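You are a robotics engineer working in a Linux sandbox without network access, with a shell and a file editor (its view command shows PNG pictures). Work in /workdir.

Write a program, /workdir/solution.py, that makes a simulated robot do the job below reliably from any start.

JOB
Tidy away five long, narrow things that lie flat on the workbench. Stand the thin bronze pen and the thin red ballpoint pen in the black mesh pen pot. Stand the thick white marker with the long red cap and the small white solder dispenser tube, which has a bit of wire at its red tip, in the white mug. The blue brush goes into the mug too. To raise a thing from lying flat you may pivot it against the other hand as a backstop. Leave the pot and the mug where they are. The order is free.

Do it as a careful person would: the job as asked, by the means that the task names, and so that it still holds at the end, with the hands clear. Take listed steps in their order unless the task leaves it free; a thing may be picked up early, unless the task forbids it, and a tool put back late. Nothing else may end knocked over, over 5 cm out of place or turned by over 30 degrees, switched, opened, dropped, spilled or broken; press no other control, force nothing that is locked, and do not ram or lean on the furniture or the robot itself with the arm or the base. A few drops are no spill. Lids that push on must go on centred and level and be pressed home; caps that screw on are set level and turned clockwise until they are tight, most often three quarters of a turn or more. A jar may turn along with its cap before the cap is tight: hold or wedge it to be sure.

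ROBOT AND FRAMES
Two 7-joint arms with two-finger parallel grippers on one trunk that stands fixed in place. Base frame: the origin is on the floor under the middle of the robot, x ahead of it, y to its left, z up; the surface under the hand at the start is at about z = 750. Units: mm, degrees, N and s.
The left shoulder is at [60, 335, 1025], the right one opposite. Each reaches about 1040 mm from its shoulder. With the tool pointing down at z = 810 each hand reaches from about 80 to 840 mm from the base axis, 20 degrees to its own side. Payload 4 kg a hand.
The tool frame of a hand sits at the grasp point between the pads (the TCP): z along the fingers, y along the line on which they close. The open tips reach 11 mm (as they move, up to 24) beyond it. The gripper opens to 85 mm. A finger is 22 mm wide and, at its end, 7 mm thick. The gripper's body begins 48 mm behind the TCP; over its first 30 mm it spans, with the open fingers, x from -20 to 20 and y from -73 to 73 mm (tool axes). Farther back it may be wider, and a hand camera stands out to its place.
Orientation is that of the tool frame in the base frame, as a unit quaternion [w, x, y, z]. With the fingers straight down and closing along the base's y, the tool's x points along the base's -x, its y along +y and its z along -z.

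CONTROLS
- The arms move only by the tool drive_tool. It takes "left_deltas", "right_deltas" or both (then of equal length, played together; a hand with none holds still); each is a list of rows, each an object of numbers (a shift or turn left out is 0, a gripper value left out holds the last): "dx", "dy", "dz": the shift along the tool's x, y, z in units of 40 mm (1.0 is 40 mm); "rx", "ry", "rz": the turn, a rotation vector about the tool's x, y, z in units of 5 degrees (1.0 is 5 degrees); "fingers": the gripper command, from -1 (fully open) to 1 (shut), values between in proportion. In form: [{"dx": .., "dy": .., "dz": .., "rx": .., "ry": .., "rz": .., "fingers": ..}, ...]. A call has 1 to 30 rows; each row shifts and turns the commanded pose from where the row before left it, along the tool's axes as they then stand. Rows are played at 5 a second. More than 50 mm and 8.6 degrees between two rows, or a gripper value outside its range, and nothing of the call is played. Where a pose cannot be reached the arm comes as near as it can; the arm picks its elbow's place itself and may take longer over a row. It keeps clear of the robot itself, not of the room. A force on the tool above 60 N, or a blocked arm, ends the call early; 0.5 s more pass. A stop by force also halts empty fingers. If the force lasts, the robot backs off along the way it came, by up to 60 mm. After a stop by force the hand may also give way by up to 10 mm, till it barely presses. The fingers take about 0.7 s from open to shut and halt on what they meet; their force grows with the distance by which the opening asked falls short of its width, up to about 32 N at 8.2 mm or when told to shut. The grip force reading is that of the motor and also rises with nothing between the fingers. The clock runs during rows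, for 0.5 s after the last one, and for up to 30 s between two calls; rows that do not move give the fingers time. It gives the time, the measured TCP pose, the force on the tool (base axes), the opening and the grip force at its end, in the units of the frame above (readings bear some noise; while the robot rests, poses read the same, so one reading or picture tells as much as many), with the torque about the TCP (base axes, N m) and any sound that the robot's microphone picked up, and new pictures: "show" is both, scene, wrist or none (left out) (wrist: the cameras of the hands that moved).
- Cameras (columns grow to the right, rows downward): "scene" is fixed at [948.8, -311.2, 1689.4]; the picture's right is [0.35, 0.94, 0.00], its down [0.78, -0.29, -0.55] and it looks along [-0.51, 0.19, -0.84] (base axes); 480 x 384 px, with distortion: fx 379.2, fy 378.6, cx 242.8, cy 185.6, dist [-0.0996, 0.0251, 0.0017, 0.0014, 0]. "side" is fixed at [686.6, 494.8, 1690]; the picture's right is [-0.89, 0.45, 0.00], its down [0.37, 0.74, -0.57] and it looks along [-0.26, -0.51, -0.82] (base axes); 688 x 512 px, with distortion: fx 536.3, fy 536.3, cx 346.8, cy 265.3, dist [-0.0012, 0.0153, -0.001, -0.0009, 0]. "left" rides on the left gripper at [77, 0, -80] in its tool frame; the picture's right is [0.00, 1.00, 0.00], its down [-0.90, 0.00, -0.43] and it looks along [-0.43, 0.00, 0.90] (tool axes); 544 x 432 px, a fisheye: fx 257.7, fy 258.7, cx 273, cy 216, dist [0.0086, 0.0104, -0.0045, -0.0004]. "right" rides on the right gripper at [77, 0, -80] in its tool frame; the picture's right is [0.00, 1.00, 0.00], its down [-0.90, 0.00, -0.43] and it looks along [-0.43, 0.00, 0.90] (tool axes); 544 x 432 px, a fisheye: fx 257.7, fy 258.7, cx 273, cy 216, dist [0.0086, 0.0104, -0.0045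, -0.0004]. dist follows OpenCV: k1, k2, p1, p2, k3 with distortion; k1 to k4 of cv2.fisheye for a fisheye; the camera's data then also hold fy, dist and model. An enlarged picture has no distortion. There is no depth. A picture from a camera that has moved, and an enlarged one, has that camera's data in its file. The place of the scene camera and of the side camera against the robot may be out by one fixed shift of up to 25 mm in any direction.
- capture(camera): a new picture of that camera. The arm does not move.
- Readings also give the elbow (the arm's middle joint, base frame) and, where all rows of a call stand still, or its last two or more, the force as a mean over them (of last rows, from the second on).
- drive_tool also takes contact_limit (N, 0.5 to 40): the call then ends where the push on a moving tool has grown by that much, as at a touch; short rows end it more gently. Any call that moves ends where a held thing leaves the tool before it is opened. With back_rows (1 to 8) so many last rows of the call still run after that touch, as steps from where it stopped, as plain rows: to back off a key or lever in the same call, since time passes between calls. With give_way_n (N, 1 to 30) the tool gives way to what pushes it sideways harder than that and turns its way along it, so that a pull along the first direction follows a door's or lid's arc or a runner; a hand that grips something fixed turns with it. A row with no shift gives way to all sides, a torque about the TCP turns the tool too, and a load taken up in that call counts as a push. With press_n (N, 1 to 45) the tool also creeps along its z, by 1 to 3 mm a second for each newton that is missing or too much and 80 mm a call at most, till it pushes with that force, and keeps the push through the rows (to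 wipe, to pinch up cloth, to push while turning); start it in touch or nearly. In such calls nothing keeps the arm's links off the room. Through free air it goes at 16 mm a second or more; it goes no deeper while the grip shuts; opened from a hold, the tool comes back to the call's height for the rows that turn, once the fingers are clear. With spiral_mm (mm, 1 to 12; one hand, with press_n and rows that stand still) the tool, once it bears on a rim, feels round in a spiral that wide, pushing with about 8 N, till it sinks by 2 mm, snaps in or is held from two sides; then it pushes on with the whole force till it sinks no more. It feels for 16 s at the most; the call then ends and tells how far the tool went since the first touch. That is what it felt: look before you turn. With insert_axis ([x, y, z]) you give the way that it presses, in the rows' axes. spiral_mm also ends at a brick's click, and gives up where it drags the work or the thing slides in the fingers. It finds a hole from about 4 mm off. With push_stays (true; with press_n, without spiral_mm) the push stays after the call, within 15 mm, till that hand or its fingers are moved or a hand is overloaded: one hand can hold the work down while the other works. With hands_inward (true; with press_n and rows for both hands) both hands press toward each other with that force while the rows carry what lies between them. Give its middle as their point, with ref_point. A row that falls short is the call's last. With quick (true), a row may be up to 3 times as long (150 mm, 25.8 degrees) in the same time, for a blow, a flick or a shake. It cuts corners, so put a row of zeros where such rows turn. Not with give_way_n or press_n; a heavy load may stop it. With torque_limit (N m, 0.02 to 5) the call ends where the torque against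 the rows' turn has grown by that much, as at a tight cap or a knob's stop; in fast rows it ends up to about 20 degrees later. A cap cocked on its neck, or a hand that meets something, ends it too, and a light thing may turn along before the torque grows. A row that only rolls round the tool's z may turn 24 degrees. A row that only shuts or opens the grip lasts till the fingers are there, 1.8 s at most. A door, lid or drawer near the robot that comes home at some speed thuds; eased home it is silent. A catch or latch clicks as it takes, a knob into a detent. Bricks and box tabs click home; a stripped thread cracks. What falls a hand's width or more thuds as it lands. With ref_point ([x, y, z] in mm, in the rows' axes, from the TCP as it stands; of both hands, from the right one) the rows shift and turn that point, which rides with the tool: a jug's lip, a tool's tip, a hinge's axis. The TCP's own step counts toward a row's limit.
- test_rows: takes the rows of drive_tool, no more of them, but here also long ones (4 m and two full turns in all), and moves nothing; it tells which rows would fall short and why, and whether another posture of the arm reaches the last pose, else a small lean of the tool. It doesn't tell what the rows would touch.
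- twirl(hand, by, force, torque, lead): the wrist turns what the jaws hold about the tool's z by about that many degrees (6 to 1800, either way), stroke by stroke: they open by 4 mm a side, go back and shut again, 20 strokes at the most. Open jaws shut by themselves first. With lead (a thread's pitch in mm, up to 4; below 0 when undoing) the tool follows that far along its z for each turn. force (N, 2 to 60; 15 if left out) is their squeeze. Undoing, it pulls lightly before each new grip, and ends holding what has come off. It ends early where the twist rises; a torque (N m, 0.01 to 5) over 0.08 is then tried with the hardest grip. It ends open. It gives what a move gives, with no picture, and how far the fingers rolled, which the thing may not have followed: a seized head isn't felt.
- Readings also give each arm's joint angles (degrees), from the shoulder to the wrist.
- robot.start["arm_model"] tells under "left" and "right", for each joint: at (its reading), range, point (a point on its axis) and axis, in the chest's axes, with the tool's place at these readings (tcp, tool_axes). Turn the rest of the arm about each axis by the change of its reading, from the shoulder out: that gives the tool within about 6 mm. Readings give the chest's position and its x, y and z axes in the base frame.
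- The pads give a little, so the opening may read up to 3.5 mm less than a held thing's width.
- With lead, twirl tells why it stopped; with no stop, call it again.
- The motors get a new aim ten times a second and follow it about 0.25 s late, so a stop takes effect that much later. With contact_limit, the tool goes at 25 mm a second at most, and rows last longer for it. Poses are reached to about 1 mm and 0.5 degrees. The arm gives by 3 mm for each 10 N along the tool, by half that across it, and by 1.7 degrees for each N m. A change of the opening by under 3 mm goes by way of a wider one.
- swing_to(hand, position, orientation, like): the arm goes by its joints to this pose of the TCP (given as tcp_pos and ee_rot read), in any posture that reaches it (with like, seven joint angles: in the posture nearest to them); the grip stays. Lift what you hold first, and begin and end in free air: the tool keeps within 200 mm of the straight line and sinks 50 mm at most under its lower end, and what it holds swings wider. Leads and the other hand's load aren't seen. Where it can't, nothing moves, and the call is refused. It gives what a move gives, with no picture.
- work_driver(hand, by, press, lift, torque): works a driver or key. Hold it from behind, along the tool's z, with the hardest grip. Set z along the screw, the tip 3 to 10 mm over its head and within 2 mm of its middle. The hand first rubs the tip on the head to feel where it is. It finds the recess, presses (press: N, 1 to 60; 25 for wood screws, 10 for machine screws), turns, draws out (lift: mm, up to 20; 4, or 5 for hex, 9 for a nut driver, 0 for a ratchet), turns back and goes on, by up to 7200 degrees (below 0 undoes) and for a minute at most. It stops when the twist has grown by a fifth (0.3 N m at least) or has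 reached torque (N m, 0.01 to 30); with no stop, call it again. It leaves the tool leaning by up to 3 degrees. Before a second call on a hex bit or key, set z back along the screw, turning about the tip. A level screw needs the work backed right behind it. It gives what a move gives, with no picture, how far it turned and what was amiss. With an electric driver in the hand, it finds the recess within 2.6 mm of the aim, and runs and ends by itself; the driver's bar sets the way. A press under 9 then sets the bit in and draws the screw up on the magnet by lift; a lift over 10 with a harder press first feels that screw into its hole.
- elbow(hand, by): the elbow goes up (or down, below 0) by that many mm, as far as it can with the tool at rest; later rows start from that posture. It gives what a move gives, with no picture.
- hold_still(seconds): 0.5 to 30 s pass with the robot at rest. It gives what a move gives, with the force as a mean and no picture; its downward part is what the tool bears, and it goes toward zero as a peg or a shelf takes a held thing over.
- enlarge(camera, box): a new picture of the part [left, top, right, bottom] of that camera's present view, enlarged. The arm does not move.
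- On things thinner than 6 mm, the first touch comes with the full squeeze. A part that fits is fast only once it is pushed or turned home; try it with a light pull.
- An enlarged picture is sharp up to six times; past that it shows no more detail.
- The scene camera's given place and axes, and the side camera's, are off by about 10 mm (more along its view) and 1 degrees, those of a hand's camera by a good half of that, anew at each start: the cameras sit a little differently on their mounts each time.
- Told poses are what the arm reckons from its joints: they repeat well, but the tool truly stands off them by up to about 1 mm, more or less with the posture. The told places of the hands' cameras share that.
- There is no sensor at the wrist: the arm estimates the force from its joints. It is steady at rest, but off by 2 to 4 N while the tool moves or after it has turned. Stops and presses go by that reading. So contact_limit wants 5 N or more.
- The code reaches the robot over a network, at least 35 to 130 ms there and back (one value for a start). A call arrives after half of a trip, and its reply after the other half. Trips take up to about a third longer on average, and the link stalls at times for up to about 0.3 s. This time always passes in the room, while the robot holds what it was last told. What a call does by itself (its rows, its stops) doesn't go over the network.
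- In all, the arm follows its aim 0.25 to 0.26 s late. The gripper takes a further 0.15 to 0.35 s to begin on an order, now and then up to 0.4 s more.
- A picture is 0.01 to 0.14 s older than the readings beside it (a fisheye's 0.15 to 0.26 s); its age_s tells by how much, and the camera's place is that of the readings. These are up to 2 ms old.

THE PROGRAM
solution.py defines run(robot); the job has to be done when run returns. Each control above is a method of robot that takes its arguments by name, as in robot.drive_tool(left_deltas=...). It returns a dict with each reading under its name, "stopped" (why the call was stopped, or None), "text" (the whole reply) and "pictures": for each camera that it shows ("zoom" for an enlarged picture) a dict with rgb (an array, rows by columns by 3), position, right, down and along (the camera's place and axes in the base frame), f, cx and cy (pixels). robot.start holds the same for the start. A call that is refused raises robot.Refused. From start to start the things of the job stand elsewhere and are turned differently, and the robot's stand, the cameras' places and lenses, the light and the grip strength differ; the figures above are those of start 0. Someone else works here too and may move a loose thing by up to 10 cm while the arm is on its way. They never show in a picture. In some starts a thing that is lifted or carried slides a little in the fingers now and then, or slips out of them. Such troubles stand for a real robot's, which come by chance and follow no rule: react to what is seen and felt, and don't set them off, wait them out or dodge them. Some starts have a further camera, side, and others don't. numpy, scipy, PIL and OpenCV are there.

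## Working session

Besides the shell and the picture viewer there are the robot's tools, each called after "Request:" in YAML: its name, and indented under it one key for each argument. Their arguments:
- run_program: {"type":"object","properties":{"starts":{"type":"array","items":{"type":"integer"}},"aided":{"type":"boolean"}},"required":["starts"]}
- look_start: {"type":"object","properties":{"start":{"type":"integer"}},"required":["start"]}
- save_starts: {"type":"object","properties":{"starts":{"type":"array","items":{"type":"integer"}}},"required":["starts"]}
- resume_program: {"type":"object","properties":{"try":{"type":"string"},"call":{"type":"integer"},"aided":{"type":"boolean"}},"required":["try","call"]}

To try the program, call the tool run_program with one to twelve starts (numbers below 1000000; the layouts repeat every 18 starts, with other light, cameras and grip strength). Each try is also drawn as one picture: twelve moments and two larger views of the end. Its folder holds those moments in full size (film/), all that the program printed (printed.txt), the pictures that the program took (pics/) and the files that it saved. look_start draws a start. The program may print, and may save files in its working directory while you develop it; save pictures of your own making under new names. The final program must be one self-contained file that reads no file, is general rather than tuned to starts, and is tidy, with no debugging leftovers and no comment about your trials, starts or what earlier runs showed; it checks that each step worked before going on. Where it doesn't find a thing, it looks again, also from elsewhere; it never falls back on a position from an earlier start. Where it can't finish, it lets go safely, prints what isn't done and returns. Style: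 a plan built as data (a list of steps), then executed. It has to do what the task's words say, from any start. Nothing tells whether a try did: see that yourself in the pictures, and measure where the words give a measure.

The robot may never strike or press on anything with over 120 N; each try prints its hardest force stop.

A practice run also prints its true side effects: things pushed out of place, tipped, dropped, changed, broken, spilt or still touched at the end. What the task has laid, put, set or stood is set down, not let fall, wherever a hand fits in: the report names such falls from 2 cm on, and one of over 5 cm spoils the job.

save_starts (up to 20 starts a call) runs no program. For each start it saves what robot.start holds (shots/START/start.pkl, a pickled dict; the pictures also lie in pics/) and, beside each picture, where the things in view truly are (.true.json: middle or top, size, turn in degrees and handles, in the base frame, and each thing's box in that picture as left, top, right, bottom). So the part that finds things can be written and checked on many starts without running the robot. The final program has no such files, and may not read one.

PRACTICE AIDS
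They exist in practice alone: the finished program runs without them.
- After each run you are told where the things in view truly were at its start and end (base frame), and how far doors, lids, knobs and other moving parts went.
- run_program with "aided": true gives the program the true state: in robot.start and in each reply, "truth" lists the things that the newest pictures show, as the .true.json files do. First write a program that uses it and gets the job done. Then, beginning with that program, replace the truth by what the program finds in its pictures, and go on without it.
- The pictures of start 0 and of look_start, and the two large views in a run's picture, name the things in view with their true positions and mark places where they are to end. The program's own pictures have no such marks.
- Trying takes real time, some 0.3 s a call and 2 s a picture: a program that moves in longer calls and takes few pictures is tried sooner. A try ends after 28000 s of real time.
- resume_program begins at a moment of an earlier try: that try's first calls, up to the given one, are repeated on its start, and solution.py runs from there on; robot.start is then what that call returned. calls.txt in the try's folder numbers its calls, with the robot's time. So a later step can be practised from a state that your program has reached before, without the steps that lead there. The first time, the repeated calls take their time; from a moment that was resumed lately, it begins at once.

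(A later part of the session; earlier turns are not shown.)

Request:
run_program:
  starts: [118,119,120,121,122,123,124,125,126,127,128,129]

```text
start 118: the program ran to its end; ended at 588 s after 288 calls; force stops 0; side effects: none; picture: runs/018_start118/film.png
truly, at the start (base frame, mm): bronze pen middle [763.0, -430.0, 755.0], turned -43.0 degrees; pen pot middle [559.0, 53.0, 799.0], turned -43.0 degrees; pen middle [425.0, 60.0, 755.0], turned -90.0 degrees; antistatic brush middle [617.0, 469.0, 756.0], turned 113.0 degrees; mug middle [516.0, -136.0, 799.0], turned -65.0 degrees; marker pen middle [420.0, 326.0, 759.0], turned 93.0 degrees; solder wire dispenser middle [548.0, 140.0, 758.0], turned -90.0 degrees
truly, at the end (base frame, mm): bronze pen middle [554.0, 53.0, 809.0], turned -167.0 degrees; pen pot middle [559.0, 52.0, 799.0], turned -44.0 degrees; pen middle [537.0, 58.0, 822.0], turned 164.0 degrees; antistatic brush middle [505.0, -151.0, 824.0], turned -142.0 degrees; mug middle [516.0, -136.0, 799.0], turned -65.0 degrees; marker pen middle [498.0, -120.0, 820.0], turned -147.0 degrees; solder wire dispenser middle [496.0, -140.0, 820.0], turned 176.0 degrees; probe needle seven middle [467.0, -491.0, 789.0], slid to -0.0 (shut 0.0, open 12.0); red test lead middle [452.0, -626.0, 759.0]; probe needle six middle [483.0, -495.0, 790.0], slid to -0.0 (shut 0.0, open 12.0); space key middle [315.0, -792.0, 763.0], slid to -0.0 (shut 0.0, open 2.0); probe needle five middle [491.0, -494.0, 789.0], slid to -0.0 (shut 0.0, open 12.0); altgr key middle [259.0, -800.0, 763.0], slid to -0.0 (shut 0.0, open 2.0); menu key middle [240.0, -802.0, 763.0], slid to -0.0 (shut 0.0, open 2.0); alt key middle [374.0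, -784.0, 763.0], slid to -0.0 (shut 0.0, open 2.0); n key middle [304.0, -814.0, 765.0], slid to -0.0 (shut 0.0, open 2.0)
truly, parts that move: needle post one turns from 0 (shut) to 9 (open) degrees: 0 at the start, 0 to 0 on the way, 0 at the end; needle post two turns from 0 (shut) to 25 (open) degrees: 0 at the start, 0 to 0 on the way, 0 at the end; needle post three turns from 0 (shut) to 25 (open) degrees: 0 at the start, 0 to 0 on the way, 0 at the end; probe needle four slides from 0 (shut) to 12 (open) mm: 0 at the start, 0 to 0 on the way, 0 at the end; ribbon cable turns from 0 (shut) to 80 (open) degrees: -0 at the start, -0 to -0 on the way, -0 at the end; ribbon cable turns from 0 (shut) to 80 (open) degrees: 0 at the start, 0 to 0 on the way, 0 at the end; needle post seven turns from 0 (shut) to 25 (open) degrees: 0 at the start, 0 to 0 on the way, 0 at the end; needle post six turns from 0 (shut) to 25 (open) degrees: 0 at the start, 0 to 0 on the way, 0 at the end
Done: the marker stands in the mug.
Done: the brush stands in the mug.
Done: the solder tube stands in the mug.
Done: the red pen stands in the pot.
Done: the bronze pen stands in the pot.

start 119: the program ran to its end; ended at 646 s after 326 calls; force stops 0; side effects: none; picture: runs/018_start119/film.png
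truly, at the start (base frame, mm): bronze pen middle [713.0, -430.0, 755.0], turned -43.0 degrees; pen pot middle [478.0, 51.0, 799.0], turned 78.0 degrees; pen middle [342.0, 16.0, 755.0], turned -81.0 degrees; antistatic brush middle [531.0, 322.0, 756.0], turned 2.0 degrees; mug middle [436.0, -110.0, 799.0], turned -106.0 degrees; marker pen middle [383.0, 256.0, 759.0], turned -114.0 degrees; solder wire dispenser middle [498.0, 140.0, 758.0], turned -90.0 degrees; red hook-up wire middle [518.0, -286.0, 784.0]; blue hook-up wire middle [513.0, -284.0, 782.0]; black hook-up wire middle [520.0, -287.0, 781.0]; leather desk pad middle [524.0, -138.0, 751.0], turned -179.0 degrees; orange hook-up wire middle [525.0, -288.0, 778.0]; black test probe middle [460.0, -267.0, 756.0], turned -85.0 degrees; teal hook-up wire middle [528.0, -289.0, 775.0]; debug adapter middle [566.0, -213.0, 766.0], turned 180.0 degrees; red test probe middle [431.0, -280.0, 756.0], turned -87.0 degrees
truly, at the end (base frame, mm): bronze pen middle [469.0, 62.0, 813.0], turned -119.0 degrees; pen pot middle [477.0, 51.0, 799.0], turned 78.0 degrees; pen middle [462.0, 33.0, 822.0], turned -131.0 degrees; antistatic brush middle [453.0, -73.0, 818.0], turned 12.0 degrees; mug middle [436.0, -110.0, 799.0], turned -106.0 degrees; marker pen middle [450.0, -99.0, 820.0], turned 0.0 degrees; solder wire dispenser middle [463.0, -87.0, 819.0], turned -39.0 degrees; probe needle seven middle [417.0, -491.0, 789.0], slid to -0.0 (shut 0.0, open 12.0); probe needle six middle [433.0, -495.0, 790.0], slid to -0.0 (shut 0.0, open 12.0); red test lead middle [402.0, -626.0, 759.0]; probe needle five middle [441.0, -494.0, 789.0], slid to -0.0 (shut 0.0, open 12.0); probe needle three middle [470.0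, -506.0, 790.0], slid to 0.0 (shut 0.0, open 4.0); needle post seven middle [431.0, -454.0, 787.0], turned to 0.0 degrees (shut 0.0, open 25.0); test lead clip middle [486.0, -515.0, 797.0], turned 176.0 degrees; needle post six middle [445.0, -455.0, 787.0], turned to 0.0 degrees (shut 0.0, open 25.0); probe needle two middle [488.0, -506.0, 790.0], slid to 0.0 (shut 0.0, open 4.0)
truly, parts that move: needle point three turns from 0 (shut) to -6 (open) degrees: 0.2 at the start, 0.2 to 0.2 on the way, 0.2 at the end; ribbon cable turns from 0 (shut) to 80 (open) degrees: 0.1 at the start, 0.1 to 0.2 on the way, 0.2 at the end; needle post one turns from 0 (shut) to 9 (open) degrees: 0 at the start, 0 to 0 on the way, 0 at the end; ribbon cable turns from 0 (shut) to 80 (open) degrees: -0.1 at the start, -0.1 to -0.1 on the way, -0.1 at the end; ribbon cable turns from 0 (shut) to 80 (open) degrees: -0.2 at the start, -0.2 to -0.2 on the way, -0.2 at the end; ribbon cable turns from 0 (shut) to 80 (open) degrees: -0 at the start, -0 to -0 on the way, -0 at the end; ribbon cable turns from 0 (shut) to 80 (open) degrees: -0 at the start, -0 to -0 on the way, -0 at the end; ribbon cable turns from 0 (shut) to 80 (open) degrees: 0 at the start, 0 to 0 on the way, 0 at the end
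Done: the marker stands in the mug.
Done: the brush stands in the mug.
Done: the solder tube stands in the mug.
Done: the red pen stands in the pot.
Done: the bronze pen stands in the pot.

start 120: the program ran to its end; ended at 763 s after 367 calls; force stops 0; side effects: none; picture: runs/018_start120/film.png
truly, at the start (base frame, mm): bronze pen middle [764.0, -430.0, 755.0], turned -43.0 degrees; pen pot middle [576.0, 51.0, 799.0], turned -38.0 degrees; pen middle [425.0, 38.0, 755.0], turned 131.0 degrees; antistatic brush middle [523.0, 446.0, 756.0], turned -117.0 degrees; mug middle [652.0, -77.0, 799.0], turned 16.0 degrees; marker pen middle [440.0, 230.0, 759.0], turned -90.0 degrees; solder wire dispenser middle [548.0, 140.0, 758.0], turned -90.0 degrees; probe needle seven middle [468.0, -491.0, 789.0], slid to -0.0 (shut 0.0, open 12.0); probe needle six middle [483.0, -495.0, 790.0], slid to -0.0 (shut 0.0, open 12.0); probe needle five middle [492.0, -494.0, 789.0], slid to -0.0 (shut 0.0, open 12.0); needle post seven middle [481.0, -454.0, 787.0], turned to 0.0 degrees (shut 0.0, open 25.0); needle post six middle [495.0, -455.0, 787.0], turned to 0.0 degrees (shut 0.0, open 25.0); probe needle three middle [520.0, -506.0, 790.0], slid to 0.0 (shut 0.0, open 4.0); test lead clip middle [536.0, -514.0, 797.0], turned 176.0 degrees; red test lead middle [452.0, -625.0, 759.0]; needle post five middle [509.0, -455.0, 787.0], turned to 0.0 degrees (shut 0.0, open 25.0)
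truly, at the end (base frame, mm): bronze pen middle [485.0, 31.0, 808.0], turned 151.0 degrees; pen pot middle [487.0, 33.0, 799.0], turned -38.0 degrees; pen middle [467.0, 33.0, 821.0], turned 179.0 degrees; antistatic brush middle [644.0, -102.0, 818.0], turned -109.0 degrees; mug middle [652.0, -77.0, 799.0], turned 16.0 degrees; marker pen middle [624.0, -87.0, 821.0], turned -111.0 degrees; solder wire dispenser middle [631.0, -105.0, 820.0], turned -171.0 degrees; probe needle seven middle [468.0, -491.0, 789.0], slid to -0.0 (shut 0.0, open 12.0); red test lead middle [452.0, -625.0, 759.0]; probe needle six middle [483.0, -495.0, 790.0], slid to -0.0 (shut 0.0, open 12.0); space key middle [315.0, -792.0, 763.0], slid to -0.0 (shut 0.0, open 2.0); probe needle five middle [492.0, -494.0, 789.0], slid to -0.0 (shut 0.0, open 12.0); altgr key middle [259.0, -800.0, 763.0], slid to -0.0 (shut 0.0, open 2.0); menu key middle [240.0, -802.0, 763.0], slid to -0.0 (shut 0.0, open 2.0); alt key middle [374.0, -784.0, 763.0], slid to -0.0 (shut 0.0, open 2.0); n key middle [304.0, -813.0, 765.0], slid to -0.0 (shut 0.0, open 2.0)
truly, parts that move: probe needle seven slides from 0 (shut) to 12 (open) mm: -0 at the start, -0 to -0 on the way, -0 at the end; probe needle six slides from 0 (shut) to 12 (open) mm: -0 at the start, -0 to -0 on the way, -0 at the end; probe needle five slides from 0 (shut) to 12 (open) mm: -0 at the start, -0 to -0 on the way, -0 at the end; needle post seven turns from 0 (shut) to 25 (open) degrees: 0 at the start, 0 to 0 on the way, 0 at the end; needle post six turns from 0 (shut) to 25 (open) degrees: 0 at the start, 0 to 0 on the way, 0 at the end; probe needle three slides from 0 (shut) to 4 (open) mm: 0 at the start, 0 to 0 on the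 way, 0 at the end; needle post five turns from 0 (shut) to 25 (open) degrees: 0 at the start, 0 to 0 on the way, 0 at the end; probe needle four slides from 0 (shut) to 12 (open) mm: 0 at the start, 0 to 0 on the way, 0 at the end
Trying again: the pot is not where it was
Done: the marker stands in the mug.
Done: the brush stands in the mug.
Done: the solder tube stands in the mug.
Done: the red pen stands in the pot.
Done: the bronze pen stands in the pot.

start 121: the program ran to its end; ended at 706 s after 342 calls; force stops 0; side effects: none; picture: runs/018_start121/film.png
truly, at the start (base frame, mm): bronze pen middle [713.0, -430.0, 755.0], turned -43.0 degrees; pen pot middle [534.0, 55.0, 799.0], turned -89.0 degrees; pen middle [391.0, 45.0, 755.0], turned -28.0 degrees; antistatic brush middle [563.0, 433.0, 756.0], turned -8.0 degrees; mug middle [473.0, -149.0, 799.0], turned 86.0 degrees; marker pen middle [383.0, 320.0, 759.0], turned -31.0 degrees; solder wire dispenser middle [498.0, 140.0, 758.0], turned -90.0 degrees; leather desk pad middle [524.0, -138.0, 751.0], turned -179.0 degrees; red hook-up wire middle [518.0, -286.0, 784.0]; blue hook-up wire middle [513.0, -284.0, 782.0]; debug adapter middle [566.0, -213.0, 766.0], turned 180.0 degrees; black hook-up wire middle [520.0, -287.0, 781.0]; orange hook-up wire middle [525.0, -288.0, 778.0]; black test probe middle [460.0, -267.0, 756.0], turned -85.0 degrees; ribbon cable middle [564.0, -254.0, 768.0], turned to 0.0 degrees (shut 0.0, open 80.0); teal hook-up wire middle [528.0, -289.0, 775.0]
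truly, at the end (base frame, mm): bronze pen middle [526.0, 52.0, 809.0], turned 13.0 degrees; pen pot middle [533.0, 56.0, 799.0], turned -89.0 degrees; pen middle [523.0, 68.0, 817.0], turned 109.0 degrees; antistatic brush middle [479.0, -195.0, 825.0], turned 58.0 degrees; mug middle [473.0, -149.0, 799.0], turned 86.0 degrees; marker pen middle [471.0, -174.0, 821.0], turned -116.0 degrees; solder wire dispenser middle [455.0, -182.0, 819.0], turned 156.0 degrees; probe needle seven middle [417.0, -491.0, 789.0], slid to -0.0 (shut 0.0, open 12.0); probe needle six middle [433.0, -495.0, 790.0], slid to -0.0 (shut 0.0, open 12.0); red test lead middle [402.0, -626.0, 759.0]; probe needle five middle [441.0, -494.0, 789.0], slid to -0.0 (shut 0.0, open 12.0); probe needle three middle [470.0, -506.0, 790.0], slid to 0.0 (shut 0.0, open 4.0); needle post seven middle [431.0, -454.0, 787.0], turned to 0.0 degrees (shut 0.0, open 25.0); test lead clip middle [486.0, -515.0, 797.0], turned 176.0 degrees; needle post six middle [445.0, -455.0, 787.0], turned to 0.0 degrees (shut 0.0, open 25.0); probe needle two middle [488.0, -506.0, 790.0], slid to 0.0 (shut 0.0, open 4.0)
truly, parts that move: ribbon cable turns from 0 (shut) to 80 (open) degrees: 0 at the start, -0.2 to 0 on the way, -0 at the end; needle post one turns from 0 (shut) to 9 (open) degrees: 0 at the start, 0 to 0 on the way, 0 at the end; ribbon cable turns from 0 (shut) to 80 (open) degrees: 0.1 at the start, 0.1 to 0.2 on the way, 0.2 at the end; ribbon cable turns from 0 (shut) to 80 (open) degrees: -0.1 at the start, -0.1 to -0.1 on the way, -0.1 at the end; ribbon cable turns from 0 (shut) to 80 (open) degrees: -0.2 at the start, -0.2 to -0.2 on the way, -0.2 at the end; ribbon cable turns from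 0 (shut) to 80 (open) degrees: -0 at the start, -0 to -0 on the way, -0 at the end; ribbon cable turns from 0 (shut) to 80 (open) degrees: -0 at the start, -0 to -0 on the way, -0 at the end; ribbon cable turns from 0 (shut) to 80 (open) degrees: 0 at the start, 0 to 0 on the way, 0 at the end
Trying again: the solder tube is not where it was
Done: the marker stands in the mug.
Done: the brush stands in the mug.
Done: the solder tube stands in the mug.
Done: the red pen stands in the pot.
Done: the bronze pen stands in the pot.

start 122: the program ran to its end; ended at 770 s after 370 calls; force stops 0; side effects: none; picture: runs/018_start122/film.png
truly, at the start (base frame, mm): bronze pen middle [663.0, -430.0, 755.0], turned -43.0 degrees; pen pot middle [526.0, 33.0, 799.0], turned 87.0 degrees; pen middle [366.0, 103.0, 755.0], turned 5.0 degrees; antistatic brush middle [427.0, 376.0, 756.0], turned -116.0 degrees; mug middle [433.0, -99.0, 799.0], turned -137.0 degrees; marker pen middle [320.0, 318.0, 759.0], turned 64.0 degrees; solder wire dispenser middle [448.0, 140.0, 758.0], turned -90.0 degrees; leather desk pad middle [474.0, -138.0, 751.0], turned -179.0 degrees; debug adapter middle [516.0, -213.0, 766.0], turned 180.0 degrees; ribbon cable middle [514.0, -237.0, 766.0], turned to -0.0 degrees (shut 0.0, open 80.0); red hook-up wire middle [468.0, -286.0, 784.0]; blue hook-up wire middle [463.0, -284.0, 782.0]; ribbon cable middle [514.0, -254.0, 768.0], turned to 0.0 degrees (shut 0.0, open 80.0); black hook-up wire middle [470.0, -287.0, 781.0]; orange hook-up wire middle [475.0, -288.0, 778.0]; teal hook-up wire middle [478.0, -289.0, 775.0]
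truly, at the end (base frame, mm): bronze pen middle [521.0, 29.0, 809.0], turned -76.0 degrees; pen pot middle [525.0, 33.0, 799.0], turned 87.0 degrees; pen middle [533.0, 48.0, 818.0], turned 54.0 degrees; antistatic brush middle [431.0, -92.0, 830.0], turned -151.0 degrees; mug middle [433.0, -99.0, 799.0], turned -137.0 degrees; marker pen middle [444.0, -70.0, 826.0], turned -117.0 degrees; solder wire dispenser middle [448.0, -89.0, 821.0], turned -38.0 degrees; probe needle seven middle [367.0, -491.0, 789.0], slid to -0.0 (shut 0.0, open 12.0); probe needle six middle [383.0, -495.0, 790.0], slid to -0.0 (shut 0.0, open 12.0); probe needle five middle [391.0, -494.0, 789.0], slid to -0.0 (shut 0.0, open 12.0); red test lead middle [352.0, -626.0, 759.0]; test lead clip middle [436.0, -515.0, 797.0], turned 176.0 degrees; probe needle three middle [420.0, -506.0, 790.0], slid to 0.0 (shut 0.0, open 4.0); needle post seven middle [381.0, -454.0, 787.0], turned to 0.0 degrees (shut 0.0, open 25.0); needle post six middle [395.0, -455.0, 787.0], turned to 0.0 degrees (shut 0.0, open 25.0); needle post five middle [409.0, -456.0, 787.0], turned to 0.0 degrees (shut 0.0, open 25.0)
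truly, parts that move: ribbon cable turns from 0 (shut) to 80 (open) degrees: -0 at the start, -0 to -0 on the way, 0 at the end; ribbon cable turns from 0 (shut) to 80 (open) degrees: 0 at the start, 0 to 0 on the way, 0 at the end; ribbon cable turns from 0 (shut) to 80 (open) degrees: -0 at the start, -0.2 to -0 on the way, -0.2 at the end; ribbon cable turns from 0 (shut) to 80 (open) degrees: -0.2 at the start, -0.2 to -0.2 on the way, -0.2 at the end; ribbon cable turns from 0 (shut) to 80 (open) degrees: 0.1 at the start, 0.1 to 0.2 on the way, 0.2 at the end; ribbon cable turns from 0 (shut) to 80 (open) degrees: -0.1 at the start, -0.1 to -0.1 on the way, -0.1 at the end; ribbon cable turns from 0 (shut) to 80 (open) degrees: -0 at the start, -0 to -0 on the way, -0 at the end; ribbon cable turns from 0 (shut) to 80 (open) degrees: 0 at the start, 0 to 0 on the way, -0 at the end
Trying again: the solder tube is not in the fingers
Trying again: the solder tube is not in the fingers
Done: the marker stands in the mug.
Done: the brush stands in the mug.
Done: the solder tube stands in the mug.
Done: the red pen stands in the pot.
Done: the bronze pen stands in the pot.

start 123: the program ran to its end; ended at 661 s after 330 calls; force stops 0; side effects: none; picture: runs/018_start123/film.png
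truly, at the start (base frame, mm): bronze pen middle [763.0, -430.0, 755.0], turned -43.0 degrees; pen pot middle [769.0, -64.0, 799.0], turned 90.0 degrees; pen middle [443.0, 49.0, 755.0], turned -93.0 degrees; antistatic brush middle [425.0, 217.0, 756.0], turned -55.0 degrees; mug middle [478.0, -120.0, 799.0], turned -58.0 degrees; marker pen middle [446.0, 327.0, 759.0], turned -7.0 degrees; solder wire dispenser middle [548.0, 140.0, 758.0], turned -90.0 degrees; probe needle seven middle [467.0, -491.0, 789.0], slid to -0.0 (shut 0.0, open 12.0); probe needle six middle [483.0, -495.0, 790.0], slid to -0.0 (shut 0.0, open 12.0); probe needle five middle [491.0, -494.0, 789.0], slid to -0.0 (shut 0.0, open 12.0); needle post seven middle [481.0, -454.0, 787.0], turned to 0.0 degrees (shut 0.0, open 25.0); red test lead middle [452.0, -626.0, 759.0]; needle post six middle [495.0, -455.0, 787.0], turned to 0.0 degrees (shut 0.0, open 25.0); test lead clip middle [536.0, -515.0, 797.0], turned 176.0 degrees; needle post five middle [509.0, -456.0, 787.0], turned to 0.0 degrees (shut 0.0, open 25.0); probe needle four middle [522.0, -454.0, 789.0], slid to 0.0 (shut 0.0, open 12.0)
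truly, at the end (base frame, mm): bronze pen middle [791.0, -75.0, 817.0], turned -101.0 degrees; pen pot middle [771.0, -63.0, 799.0], turned 89.0 degrees; pen middle [752.0, -75.0, 822.0], turned -153.0 degrees; antistatic brush middle [482.0, -124.0, 818.0], turned -104.0 degrees; mug middle [478.0, -120.0, 799.0], turned -58.0 degrees; marker pen middle [450.0, -118.0, 826.0], turned 163.0 degrees; solder wire dispenser middle [470.0, -106.0, 821.0], turned 166.0 degrees; probe needle seven middle [467.0, -491.0, 789.0], slid to -0.0 (shut 0.0, open 12.0); red test lead middle [452.0, -626.0, 759.0]; probe needle six middle [483.0, -495.0, 790.0], slid to -0.0 (shut 0.0, open 12.0); probe needle five middle [491.0, -494.0, 789.0], slid to -0.0 (shut 0.0, open 12.0); space key middle [315.0, -792.0, 763.0], slid to -0.0 (shut 0.0, open 2.0); altgr key middle [259.0, -800.0, 763.0], slid to -0.0 (shut 0.0, open 2.0); menu key middle [240.0, -802.0, 763.0], slid to -0.0 (shut 0.0, open 2.0); alt key middle [374.0, -784.0, 763.0], slid to -0.0 (shut 0.0, open 2.0); n key middle [304.0, -814.0, 765.0], slid to -0.0 (shut 0.0, open 2.0)
truly, parts that move: probe needle seven slides from 0 (shut) to 12 (open) mm: -0 at the start, -0 to -0 on the way, -0 at the end; probe needle six slides from 0 (shut) to 12 (open) mm: -0 at the start, -0 to -0 on the way, -0 at the end; probe needle five slides from 0 (shut) to 12 (open) mm: -0 at the start, -0 to -0 on the way, -0 at the end; needle post seven turns from 0 (shut) to 25 (open) degrees: 0 at the start, 0 to 0 on the way, 0 at the end; needle post six turns from 0 (shut) to 25 (open) degrees: 0 at the start, 0 to 0 on the way, 0 at the end; needle post five turns from 0 (shut) to 25 (open) degrees: 0 at the start, 0 to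 0 on the way, 0 at the end; probe needle four slides from 0 (shut) to 12 (open) mm: 0 at the start, 0 to 0 on the way, 0 at the end; needle post four turns from 0 (shut) to 25 (open) degrees: 0 at the start, 0 to 0 on the way, 0 at the end
Done: the marker stands in the mug.
Done: the brush stands in the mug.
Done: the solder tube stands in the mug.
Done: the red pen stands in the pot.
Done: the bronze pen stands in the pot.

start 124: the program ran to its end; ended at 715 s after 343 calls; force stops 0; side effects: none; picture: runs/018_start124/film.png
truly, at the start (base frame, mm): bronze pen middle [713.0, -430.0, 755.0], turned -43.0 degrees; pen pot middle [563.0, 40.0, 799.0], turned 78.0 degrees; pen middle [375.0, 60.0, 755.0], turned -90.0 degrees; antistatic brush middle [546.0, 321.0, 756.0], turned 156.0 degrees; mug middle [435.0, -132.0, 799.0], turned -54.0 degrees; marker pen middle [351.0, 219.0, 759.0], turned -108.0 degrees; solder wire dispenser middle [498.0, 140.0, 758.0], turned -90.0 degrees; red hook-up wire middle [518.0, -286.0, 784.0]; blue hook-up wire middle [513.0, -284.0, 782.0]; black hook-up wire middle [520.0, -287.0, 781.0]; orange hook-up wire middle [525.0, -288.0, 778.0]; teal hook-up wire middle [528.0, -289.0, 775.0]; black test probe middle [460.0, -267.0, 756.0], turned -85.0 degrees; red test probe middle [431.0, -280.0, 756.0], turned -87.0 degrees; leather desk pad middle [524.0, -138.0, 751.0], turned -179.0 degrees; debug adapter middle [566.0, -213.0, 766.0], turned 180.0 degrees
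truly, at the end (base frame, mm): bronze pen middle [567.0, 38.0, 809.0], turned 111.0 degrees; pen pot middle [564.0, 39.0, 799.0], turned 78.0 degrees; pen middle [552.0, 20.0, 822.0], turned -129.0 degrees; antistatic brush middle [419.0, -140.0, 818.0], turned -155.0 degrees; mug middle [436.0, -132.0, 799.0], turned -54.0 degrees; marker pen middle [417.0, -115.0, 820.0], turned -169.0 degrees; solder wire dispenser middle [406.0, -130.0, 819.0], turned 156.0 degrees; probe needle seven middle [417.0, -491.0, 789.0], slid to -0.0 (shut 0.0, open 12.0); probe needle six middle [433.0, -495.0, 790.0], slid to -0.0 (shut 0.0, open 12.0); red test lead middle [402.0, -626.0, 759.0]; probe needle five middle [441.0, -494.0, 789.0], slid to -0.0 (shut 0.0, open 12.0); probe needle three middle [470.0, -506.0, 790.0], slid to 0.0 (shut 0.0, open 4.0); needle post seven middle [431.0, -454.0, 787.0], turned to 0.0 degrees (shut 0.0, open 25.0); test lead clip middle [486.0, -515.0, 797.0], turned 176.0 degrees; needle post six middle [445.0, -455.0, 787.0], turned to 0.0 degrees (shut 0.0, open 25.0); probe needle two middle [488.0, -506.0, 790.0], slid to 0.0 (shut 0.0, open 4.0)
truly, parts that move: needle point two turns from 0 (shut) to -6 (open) degrees: 0.2 at the start, 0.2 to 0.2 on the way, 0.2 at the end; needle post one turns from 0 (shut) to 9 (open) degrees: 0 at the start, 0 to 0 on the way, 0 at the end; ribbon cable turns from 0 (shut) to 80 (open) degrees: 0.1 at the start, 0.1 to 0.2 on the way, 0.2 at the end; ribbon cable turns from 0 (shut) to 80 (open) degrees: -0.1 at the start, -0.1 to -0.1 on the way, -0.1 at the end; ribbon cable turns from 0 (shut) to 80 (open) degrees: -0.2 at the start, -0.2 to -0.2 on the way, -0.2 at the end; ribbon cable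 turns from 0 (shut) to 80 (open) degrees: -0 at the start, -0 to -0 on the way, -0 at the end; ribbon cable turns from 0 (shut) to 80 (open) degrees: -0 at the start, -0 to -0 on the way, -0 at the end; ribbon cable turns from 0 (shut) to 80 (open) degrees: 0 at the start, 0 to 0 on the way, 0 at the end
Trying again: the marker is not where it was
Done: the marker stands in the mug.
Done: the brush stands in the mug.
Done: the solder tube stands in the mug.
Done: the red pen stands in the pot.
Done: the bronze pen stands in the pot.

start 125: the program ran to its end; ended at 616 s after 306 calls; force stops 0; side effects: none; picture: runs/018_start125/film.png
truly, at the start (base frame, mm): bronze pen middle [713.0, -480.0, 755.0], turned -43.0 degrees; pen pot middle [555.0, 4.0, 799.0], turned 133.0 degrees; pen middle [402.0, 20.0, 755.0], turned -12.0 degrees; antistatic brush middle [570.0, 402.0, 756.0], turned -110.0 degrees; mug middle [445.0, -121.0, 799.0], turned -8.0 degrees; marker pen middle [383.0, 253.0, 759.0], turned -3.0 degrees; solder wire dispenser middle [498.0, 90.0, 758.0], turned -90.0 degrees; leather desk pad middle [524.0, -188.0, 751.0], turned -179.0 degrees; debug adapter middle [566.0, -263.0, 766.0], turned 180.0 degrees; blue hook-up wire middle [513.0, -334.0, 782.0]; red hook-up wire middle [518.0, -336.0, 784.0]; ribbon cable middle [564.0, -287.0, 766.0], turned to -0.0 degrees (shut 0.0, open 80.0); black hook-up wire middle [520.0, -337.0, 781.0]; black test probe middle [460.0, -317.0, 756.0], turned -85.0 degrees; orange hook-up wire middle [525.0, -338.0, 778.0]; ribbon cable middle [564.0, -304.0, 768.0], turned to 0.0 degrees (shut 0.0, open 80.0)
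truly, at the end (base frame, mm): bronze pen middle [555.0, 0.0, 809.0], turned -163.0 degrees; pen pot middle [555.0, 3.0, 799.0], turned 133.0 degrees; pen middle [536.0, -11.0, 822.0], turned -124.0 degrees; antistatic brush middle [437.0, -100.0, 819.0], turned 11.0 degrees; mug middle [445.0, -121.0, 799.0], turned -8.0 degrees; marker pen middle [440.0, -123.0, 826.0], turned -26.0 degrees; solder wire dispenser middle [410.0, -133.0, 819.0], turned 159.0 degrees; probe needle seven middle [417.0, -541.0, 789.0], slid to -0.0 (shut 0.0, open 12.0); probe needle six middle [433.0, -545.0, 790.0], slid to -0.0 (shut 0.0, open 12.0); probe needle five middle [441.0, -544.0, 789.0], slid to -0.0 (shut 0.0, open 12.0); needle post seven middle [431.0, -504.0, 787.0], turned to 0.0 degrees (shut 0.0, open 25.0); needle post six middle [445.0, -505.0, 787.0], turned to 0.0 degrees (shut 0.0, open 25.0); probe needle three middle [470.0, -556.0, 790.0], slid to 0.0 (shut 0.0, open 4.0); test lead clip middle [486.0, -565.0, 797.0], turned 176.0 degrees; red test lead middle [402.0, -676.0, 759.0]; needle post five middle [459.0, -506.0, 787.0], turned to 0.0 degrees (shut 0.0, open 25.0)
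truly, parts that move: ribbon cable turns from 0 (shut) to 80 (open) degrees: -0 at the start, -0 to -0 on the way, -0 at the end; ribbon cable turns from 0 (shut) to 80 (open) degrees: 0 at the start, 0 to 0 on the way, 0 at the end; ribbon cable turns from 0 (shut) to 80 (open) degrees: 0.1 at the start, 0.1 to 0.2 on the way, 0.2 at the end; ribbon cable turns from 0 (shut) to 80 (open) degrees: -0.1 at the start, -0.1 to -0.1 on the way, -0.1 at the end; ribbon cable turns from 0 (shut) to 80 (open) degrees: -0 at the start, -0 to -0 on the way, -0 at the end; ribbon cable turns from 0 (shut) to 80 (open) degrees: -0.2 at the start, -0.2 to -0.2 on the way, -0.2 at the end; ribbon cable turns from 0 (shut) to 80 (open) degrees: 0 at the start, 0 to 0 on the way, 0 at the end; probe needle seven slides from 0 (shut) to 12 (open) mm: -0 at the start, -0 to -0 on the way, -0 at the end
Done: the marker stands in the mug.
Done: the brush stands in the mug.
Done: the solder tube stands in the mug.
Done: the red pen stands in the pot.
Done: the bronze pen stands in the pot.

start 126: the program ran to its end; ended at 908 s after 448 calls; force stops 0; side effects: none; picture: runs/018_start126/film.png
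truly, at the start (base frame, mm): bronze pen middle [663.0, -430.0, 755.0], turned -43.0 degrees; pen pot middle [517.0, 60.0, 799.0], turned 142.0 degrees; pen middle [330.0, 65.0, 755.0], turned 161.0 degrees; antistatic brush middle [360.0, 183.0, 756.0], turned -1.0 degrees; mug middle [379.0, -79.0, 799.0], turned 167.0 degrees; marker pen middle [350.0, 340.0, 759.0], turned -63.0 degrees; solder wire dispenser middle [448.0, 140.0, 758.0], turned -90.0 degrees; red hook-up wire middle [468.0, -286.0, 784.0]; blue hook-up wire middle [463.0, -284.0, 782.0]; black hook-up wire middle [470.0, -287.0, 781.0]; debug adapter middle [516.0, -213.0, 766.0], turned 180.0 degrees; orange hook-up wire middle [475.0, -288.0, 778.0]; leather desk pad middle [474.0, -138.0, 751.0], turned -179.0 degrees; ribbon cable middle [514.0, -237.0, 766.0], turned to -0.0 degrees (shut 0.0, open 80.0); teal hook-up wire middle [478.0, -289.0, 775.0]; ribbon cable middle [514.0, -254.0, 768.0], turned to 0.0 degrees (shut 0.0, open 80.0)
truly, at the end (base frame, mm): bronze pen middle [525.0, 44.0, 819.0], turned -24.0 degrees; pen pot middle [517.0, 60.0, 799.0], turned 142.0 degrees; pen middle [537.0, 71.0, 822.0], turned 31.0 degrees; antistatic brush middle [417.0, -103.0, 826.0], turned -16.0 degrees; mug middle [379.0, -79.0, 799.0], turned 167.0 degrees; marker pen middle [380.0, -82.0, 826.0], turned 110.0 degrees; solder wire dispenser middle [417.0, -72.0, 821.0], turned -45.0 degrees; probe needle seven middle [367.0, -491.0, 789.0], slid to -0.0 (shut 0.0, open 12.0); probe needle six middle [383.0, -495.0, 790.0], slid to -0.0 (shut 0.0, open 12.0); probe needle five middle [391.0, -494.0, 789.0], slid to -0.0 (shut 0.0, open 12.0); red test lead middle [352.0, -626.0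, 759.0]; test lead clip middle [436.0, -515.0, 797.0], turned 176.0 degrees; probe needle three middle [420.0, -506.0, 790.0], slid to 0.0 (shut 0.0, open 4.0); needle post seven middle [381.0, -454.0, 787.0], turned to 0.0 degrees (shut 0.0, open 25.0); needle post six middle [395.0, -455.0, 787.0], turned to 0.0 degrees (shut 0.0, open 25.0); needle post five middle [409.0, -456.0, 787.0], turned to 0.0 degrees (shut 0.0, open 25.0)
truly, parts that move: ribbon cable turns from 0 (shut) to 80 (open) degrees: -0 at the start, -0 to -0 on the way, 0 at the end; ribbon cable turns from 0 (shut) to 80 (open) degrees: 0 at the start, 0 to 0 on the way, 0 at the end; ribbon cable turns from 0 (shut) to 80 (open) degrees: -0 at the start, -0.2 to -0 on the way, -0.2 at the end; ribbon cable turns from 0 (shut) to 80 (open) degrees: -0.2 at the start, -0.2 to -0.2 on the way, -0.2 at the end; ribbon cable turns from 0 (shut) to 80 (open) degrees: 0.1 at the start, 0.1 to 0.2 on the way, 0.2 at the end; ribbon cable turns from 0 (shut) to 80 (open) degrees: -0.1 at the start, -0.1 to -0.1 on the way, -0.1 at the end; ribbon cable turns from 0 (shut) to 80 (open) degrees: -0 at the start, -0 to -0 on the way, -0 at the end; ribbon cable turns from 0 (shut) to 80 (open) degrees: 0 at the start, 0 to 0 on the way, 0 at the end
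Trying again: the marker is not in the fingers
Trying again: the red pen is not in the fingers
Trying again: the right hand did not get there: stopped in row 4 (right hand): the held thing left the tool; the commanded pose is now the measured one
Done: the marker stands in the mug.
Done: the brush stands in the mug.
Done: the solder tube stands in the mug.
Done: the red pen stands in the pot.
Done: the bronze pen stands in the pot.

start 127: the program ran to its end; ended at 586 s after 288 calls; force stops 0; side effects: none; picture: runs/018_start127/film.png
truly, at the start (base frame, mm): bronze pen middle [713.0, -480.0, 755.0], turned -43.0 degrees; pen pot middle [463.0, -15.0, 799.0], turned 64.0 degrees; pen middle [351.0, -26.0, 755.0], turned 89.0 degrees; antistatic brush middle [479.0, 235.0, 756.0], turned -111.0 degrees; mug middle [517.0, -156.0, 799.0], turned -80.0 degrees; marker pen middle [377.0, 200.0, 759.0], turned -57.0 degrees; solder wire dispenser middle [498.0, 90.0, 758.0], turned -90.0 degrees; red hook-up wire middle [518.0, -336.0, 784.0]; blue hook-up wire middle [513.0, -334.0, 782.0]; black hook-up wire middle [520.0, -337.0, 781.0]; debug adapter middle [566.0, -263.0, 766.0], turned 180.0 degrees; orange hook-up wire middle [525.0, -338.0, 778.0]; ribbon cable middle [564.0, -287.0, 766.0], turned to -0.0 degrees (shut 0.0, open 80.0); leather desk pad middle [524.0, -188.0, 751.0], turned -179.0 degrees; ribbon cable middle [564.0, -304.0, 768.0], turned to 0.0 degrees (shut 0.0, open 80.0); teal hook-up wire middle [528.0, -339.0, 775.0]
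truly, at the end (base frame, mm): bronze pen middle [469.0, -18.0, 809.0], turned 51.0 degrees; pen pot middle [463.0, -15.0, 799.0], turned 64.0 degrees; pen middle [468.0, 8.0, 823.0], turned 77.0 degrees; antistatic brush middle [493.0, -154.0, 827.0], turned -108.0 degrees; mug middle [517.0, -156.0, 799.0], turned -80.0 degrees; marker pen middle [517.0, -147.0, 821.0], turned -107.0 degrees; solder wire dispenser middle [503.0, -157.0, 819.0], turned 172.0 degrees; probe needle seven middle [417.0, -541.0, 789.0], slid to -0.0 (shut 0.0, open 12.0); probe needle six middle [433.0, -545.0, 790.0], slid to -0.0 (shut 0.0, open 12.0); probe needle five middle [441.0, -544.0, 789.0], slid to -0.0 (shut 0.0, open 12.0); needle post seven middle [431.0, -504.0, 787.0], turned to 0.0 degrees (shut 0.0, open 25.0); needle post six middle [445.0, -505.0, 787.0], turned to 0.0 degrees (shut 0.0, open 25.0); probe needle three middle [470.0, -556.0, 790.0], slid to 0.0 (shut 0.0, open 4.0); test lead clip middle [486.0, -565.0, 797.0], turned 176.0 degrees; red test lead middle [402.0, -676.0, 759.0]; needle post five middle [459.0, -506.0, 787.0], turned to 0.0 degrees (shut 0.0, open 25.0)
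truly, parts that move: ribbon cable turns from 0 (shut) to 80 (open) degrees: -0 at the start, -0 to -0 on the way, -0 at the end; ribbon cable turns from 0 (shut) to 80 (open) degrees: 0 at the start, 0 to 0 on the way, 0 at the end; ribbon cable turns from 0 (shut) to 80 (open) degrees: 0.1 at the start, 0.1 to 0.2 on the way, 0.2 at the end; ribbon cable turns from 0 (shut) to 80 (open) degrees: -0.1 at the start, -0.1 to -0.1 on the way, -0.1 at the end; ribbon cable turns from 0 (shut) to 80 (open) degrees: -0 at the start, -0 to -0 on the way, -0 at the end; ribbon cable turns from 0 (shut) to 80 (open) degrees: -0.2 at the start, -0.2 to -0.2 on the way, -0.2 at the end; ribbon cable turns from 0 (shut) to 80 (open) degrees: 0 at the start, 0 to 0 on the way, -0 at the end; probe needle seven slides from 0 (shut) to 12 (open) mm: -0 at the start, -0 to -0 on the way, -0 at the end
Done: the marker stands in the mug.
Done: the brush stands in the mug.
Done: the solder tube stands in the mug.
Done: the red pen stands in the pot.
Done: the bronze pen stands in the pot.

start 128: the program ran to its end; ended at 863 s after 411 calls; force stops 0; side effects: none; picture: runs/018_start128/film.png
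truly, at the start (base frame, mm): bronze pen middle [713.0, -430.0, 755.0], turned -43.0 degrees; pen pot middle [576.0, 39.0, 799.0], turned 7.0 degrees; pen middle [355.0, 73.0, 755.0], turned -78.0 degrees; antistatic brush middle [565.0, 235.0, 756.0], turned -46.0 degrees; mug middle [519.0, -89.0, 799.0], turned -85.0 degrees; marker pen middle [429.0, 255.0, 759.0], turned 125.0 degrees; solder wire dispenser middle [498.0, 140.0, 758.0], turned -90.0 degrees; red hook-up wire middle [518.0, -286.0, 784.0]; blue hook-up wire middle [513.0, -284.0, 782.0]; leather desk pad middle [524.0, -138.0, 751.0], turned -179.0 degrees; black hook-up wire middle [520.0, -287.0, 781.0]; orange hook-up wire middle [525.0, -288.0, 778.0]; debug adapter middle [566.0, -213.0, 766.0], turned 180.0 degrees; black test probe middle [460.0, -267.0, 756.0], turned -85.0 degrees; teal hook-up wire middle [528.0, -289.0, 775.0]; ribbon cable middle [564.0, -237.0, 766.0], turned to -0.0 degrees (shut 0.0, open 80.0)
truly, at the end (base frame, mm): bronze pen middle [576.0, 34.0, 809.0], turned -16.0 degrees; pen pot middle [576.0, 38.0, 799.0], turned 8.0 degrees; pen middle [591.0, 30.0, 819.0], turned -22.0 degrees; antistatic brush middle [516.0, -87.0, 819.0], turned 128.0 degrees; mug middle [519.0, -89.0, 799.0], turned -85.0 degrees; marker pen middle [511.0, -96.0, 827.0], turned 121.0 degrees; solder wire dispenser middle [534.0, -86.0, 820.0], turned -69.0 degrees; probe needle seven middle [417.0, -491.0, 789.0], slid to -0.0 (shut 0.0, open 12.0); probe needle six middle [433.0, -495.0, 790.0], slid to -0.0 (shut 0.0, open 12.0); red test lead middle [402.0, -626.0, 759.0]; probe needle five middle [441.0, -494.0, 789.0], slid to -0.0 (shut 0.0, open 12.0); probe needle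 three middle [470.0, -506.0, 790.0], slid to 0.0 (shut 0.0, open 4.0); needle post seven middle [431.0, -454.0, 787.0], turned to 0.0 degrees (shut 0.0, open 25.0); test lead clip middle [486.0, -515.0, 797.0], turned 176.0 degrees; needle post six middle [445.0, -455.0, 787.0], turned to 0.0 degrees (shut 0.0, open 25.0); probe needle two middle [488.0, -506.0, 790.0], slid to 0.0 (shut 0.0, open 4.0)
truly, parts that move: ribbon cable turns from 0 (shut) to 80 (open) degrees: -0 at the start, -0.2 to -0 on the way, 0 at the end; needle point three turns from 0 (shut) to -6 (open) degrees: 0.2 at the start, 0.2 to 0.2 on the way, 0.2 at the end; needle post one turns from 0 (shut) to 9 (open) degrees: 0 at the start, 0 to 0 on the way, 0 at the end; ribbon cable turns from 0 (shut) to 80 (open) degrees: 0.1 at the start, 0.1 to 0.2 on the way, 0.2 at the end; ribbon cable turns from 0 (shut) to 80 (open) degrees: -0.1 at the start, -0.1 to -0.1 on the way, -0.1 at the end; ribbon cable turns from 0 (shut) to 80 (open) degrees: -0.2 at the start, -0.2 to -0.2 on the way, -0.2 at the end; ribbon cable turns from 0 (shut) to 80 (open) degrees: -0 at the start, -0 to -0 on the way, -0 at the end; ribbon cable turns from 0 (shut) to 80 (open) degrees: -0 at the start, -0 to -0 on the way, 0 at the end
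Trying again: the right hand did not get there: stopped in row 1 (right hand): the held thing left the tool; the commanded pose is now the measured one
Trying again: the bronze pen is not in the fingers
Done: the marker stands in the mug.
Done: the brush stands in the mug.
Done: the solder tube stands in the mug.
Done: the red pen stands in the pot.
Done: the bronze pen stands in the pot.

start 129: the program ran to its end; ended at 1077 s after 496 calls; force stops 0; side effects: none; picture: runs/018_start129/film.png
truly, at the start (base frame, mm): bronze pen middle [664.0, -430.0, 755.0], turned -43.0 degrees; pen pot middle [395.0, 29.0, 799.0], turned 103.0 degrees; pen middle [325.0, 60.0, 755.0], turned -90.0 degrees; antistatic brush middle [504.0, 235.0, 756.0], turned 72.0 degrees; mug middle [393.0, -139.0, 799.0], turned 67.0 degrees; marker pen middle [320.0, 290.0, 759.0], turned -47.0 degrees; solder wire dispenser middle [448.0, 140.0, 758.0], turned -90.0 degrees; leather desk pad middle [475.0, -138.0, 751.0], turned -179.0 degrees; blue hook-up wire middle [463.0, -283.0, 782.0]; red hook-up wire middle [468.0, -286.0, 784.0]; black hook-up wire middle [470.0, -286.0, 781.0]; debug adapter middle [516.0, -212.0, 766.0], turned -180.0 degrees; black test probe middle [410.0, -267.0, 756.0], turned -85.0 degrees; orange hook-up wire middle [475.0, -288.0, 778.0]; ribbon cable middle [514.0, -237.0, 766.0], turned to -0.0 degrees (shut 0.0, open 80.0); red test probe middle [381.0, -280.0, 756.0], turned -87.0 degrees
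truly, at the end (base frame, mm): bronze pen middle [420.0, 21.0, 818.0], turned -67.0 degrees; pen pot middle [395.0, 29.0, 799.0], turned 103.0 degrees; pen middle [401.0, 50.0, 822.0], turned 76.0 degrees; antistatic brush middle [364.0, -161.0, 818.0], turned -122.0 degrees; mug middle [393.0, -139.0, 799.0], turned 67.0 degrees; marker pen middle [383.0, -160.0, 823.0], turned -137.0 degrees; solder wire dispenser middle [370.0, -172.0, 819.0], turned 155.0 degrees; probe needle seven middle [368.0, -491.0, 789.0], slid to -0.0 (shut 0.0, open 12.0); probe needle six middle [383.0, -495.0, 790.0], slid to -0.0 (shut 0.0, open 12.0); probe needle five middle [392.0, -494.0, 789.0], slid to -0.0 (shut 0.0, open 12.0); red test lead middle [352.0, -625.0, 759.0]; test lead clip middle [436.0, -514.0, 797.0], turned 176.0 degrees; probe needle three middle [420.0, -506.0, 790.0], slid to 0.0 (shut 0.0, open 4.0); needle post seven middle [381.0, -454.0, 787.0], turned to 0.0 degrees (shut 0.0, open 25.0); needle post six middle [395.0, -455.0, 787.0], turned to 0.0 degrees (shut 0.0, open 25.0); needle post five middle [409.0, -455.0, 787.0], turned to 0.0 degrees (shut 0.0, open 25.0)
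truly, parts that move: ribbon cable turns from 0 (shut) to 80 (open) degrees: -0 at the start, -0.2 to -0 on the way, -0 at the end; ribbon cable turns from 0 (shut) to 80 (open) degrees: -0.2 at the start, -0.2 to -0.2 on the way, -0.2 at the end; ribbon cable turns from 0 (shut) to 80 (open) degrees: 0.1 at the start, 0.1 to 0.2 on the way, 0.2 at the end; ribbon cable turns from 0 (shut) to 80 (open) degrees: -0.1 at the start, -0.1 to -0.1 on the way, -0.1 at the end; ribbon cable turns from 0 (shut) to 80 (open) degrees: -0 at the start, -0 to -0 on the way, -0 at the end; ribbon cable turns from 0 (shut) to 80 (open) degrees: -0 at the start, -0 to -0 on the way, -0 at the end; ribbon cable turns from 0 (shut) to 80 (open) degrees: 0 at the start, 0 to 0 on the way, 0 at the end; ribbon cable turns from 0 (shut) to 80 (open) degrees: 0 at the start, 0 to 0 on the way, 0 at the end
Trying again: the left hand did not get there: stopped in row 8 (left hand): the held thing left the tool; the commanded pose is now the measured one
Trying again: the red pen is not in the fingers
Trying again: the bronze pen is not in the fingers
Done: the marker stands in the mug.
Done: the brush stands in the mug.
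Done: the solder tube stands in the mug.
Done: the red pen stands in the pot.
Done: the bronze pen stands in the pot.
```

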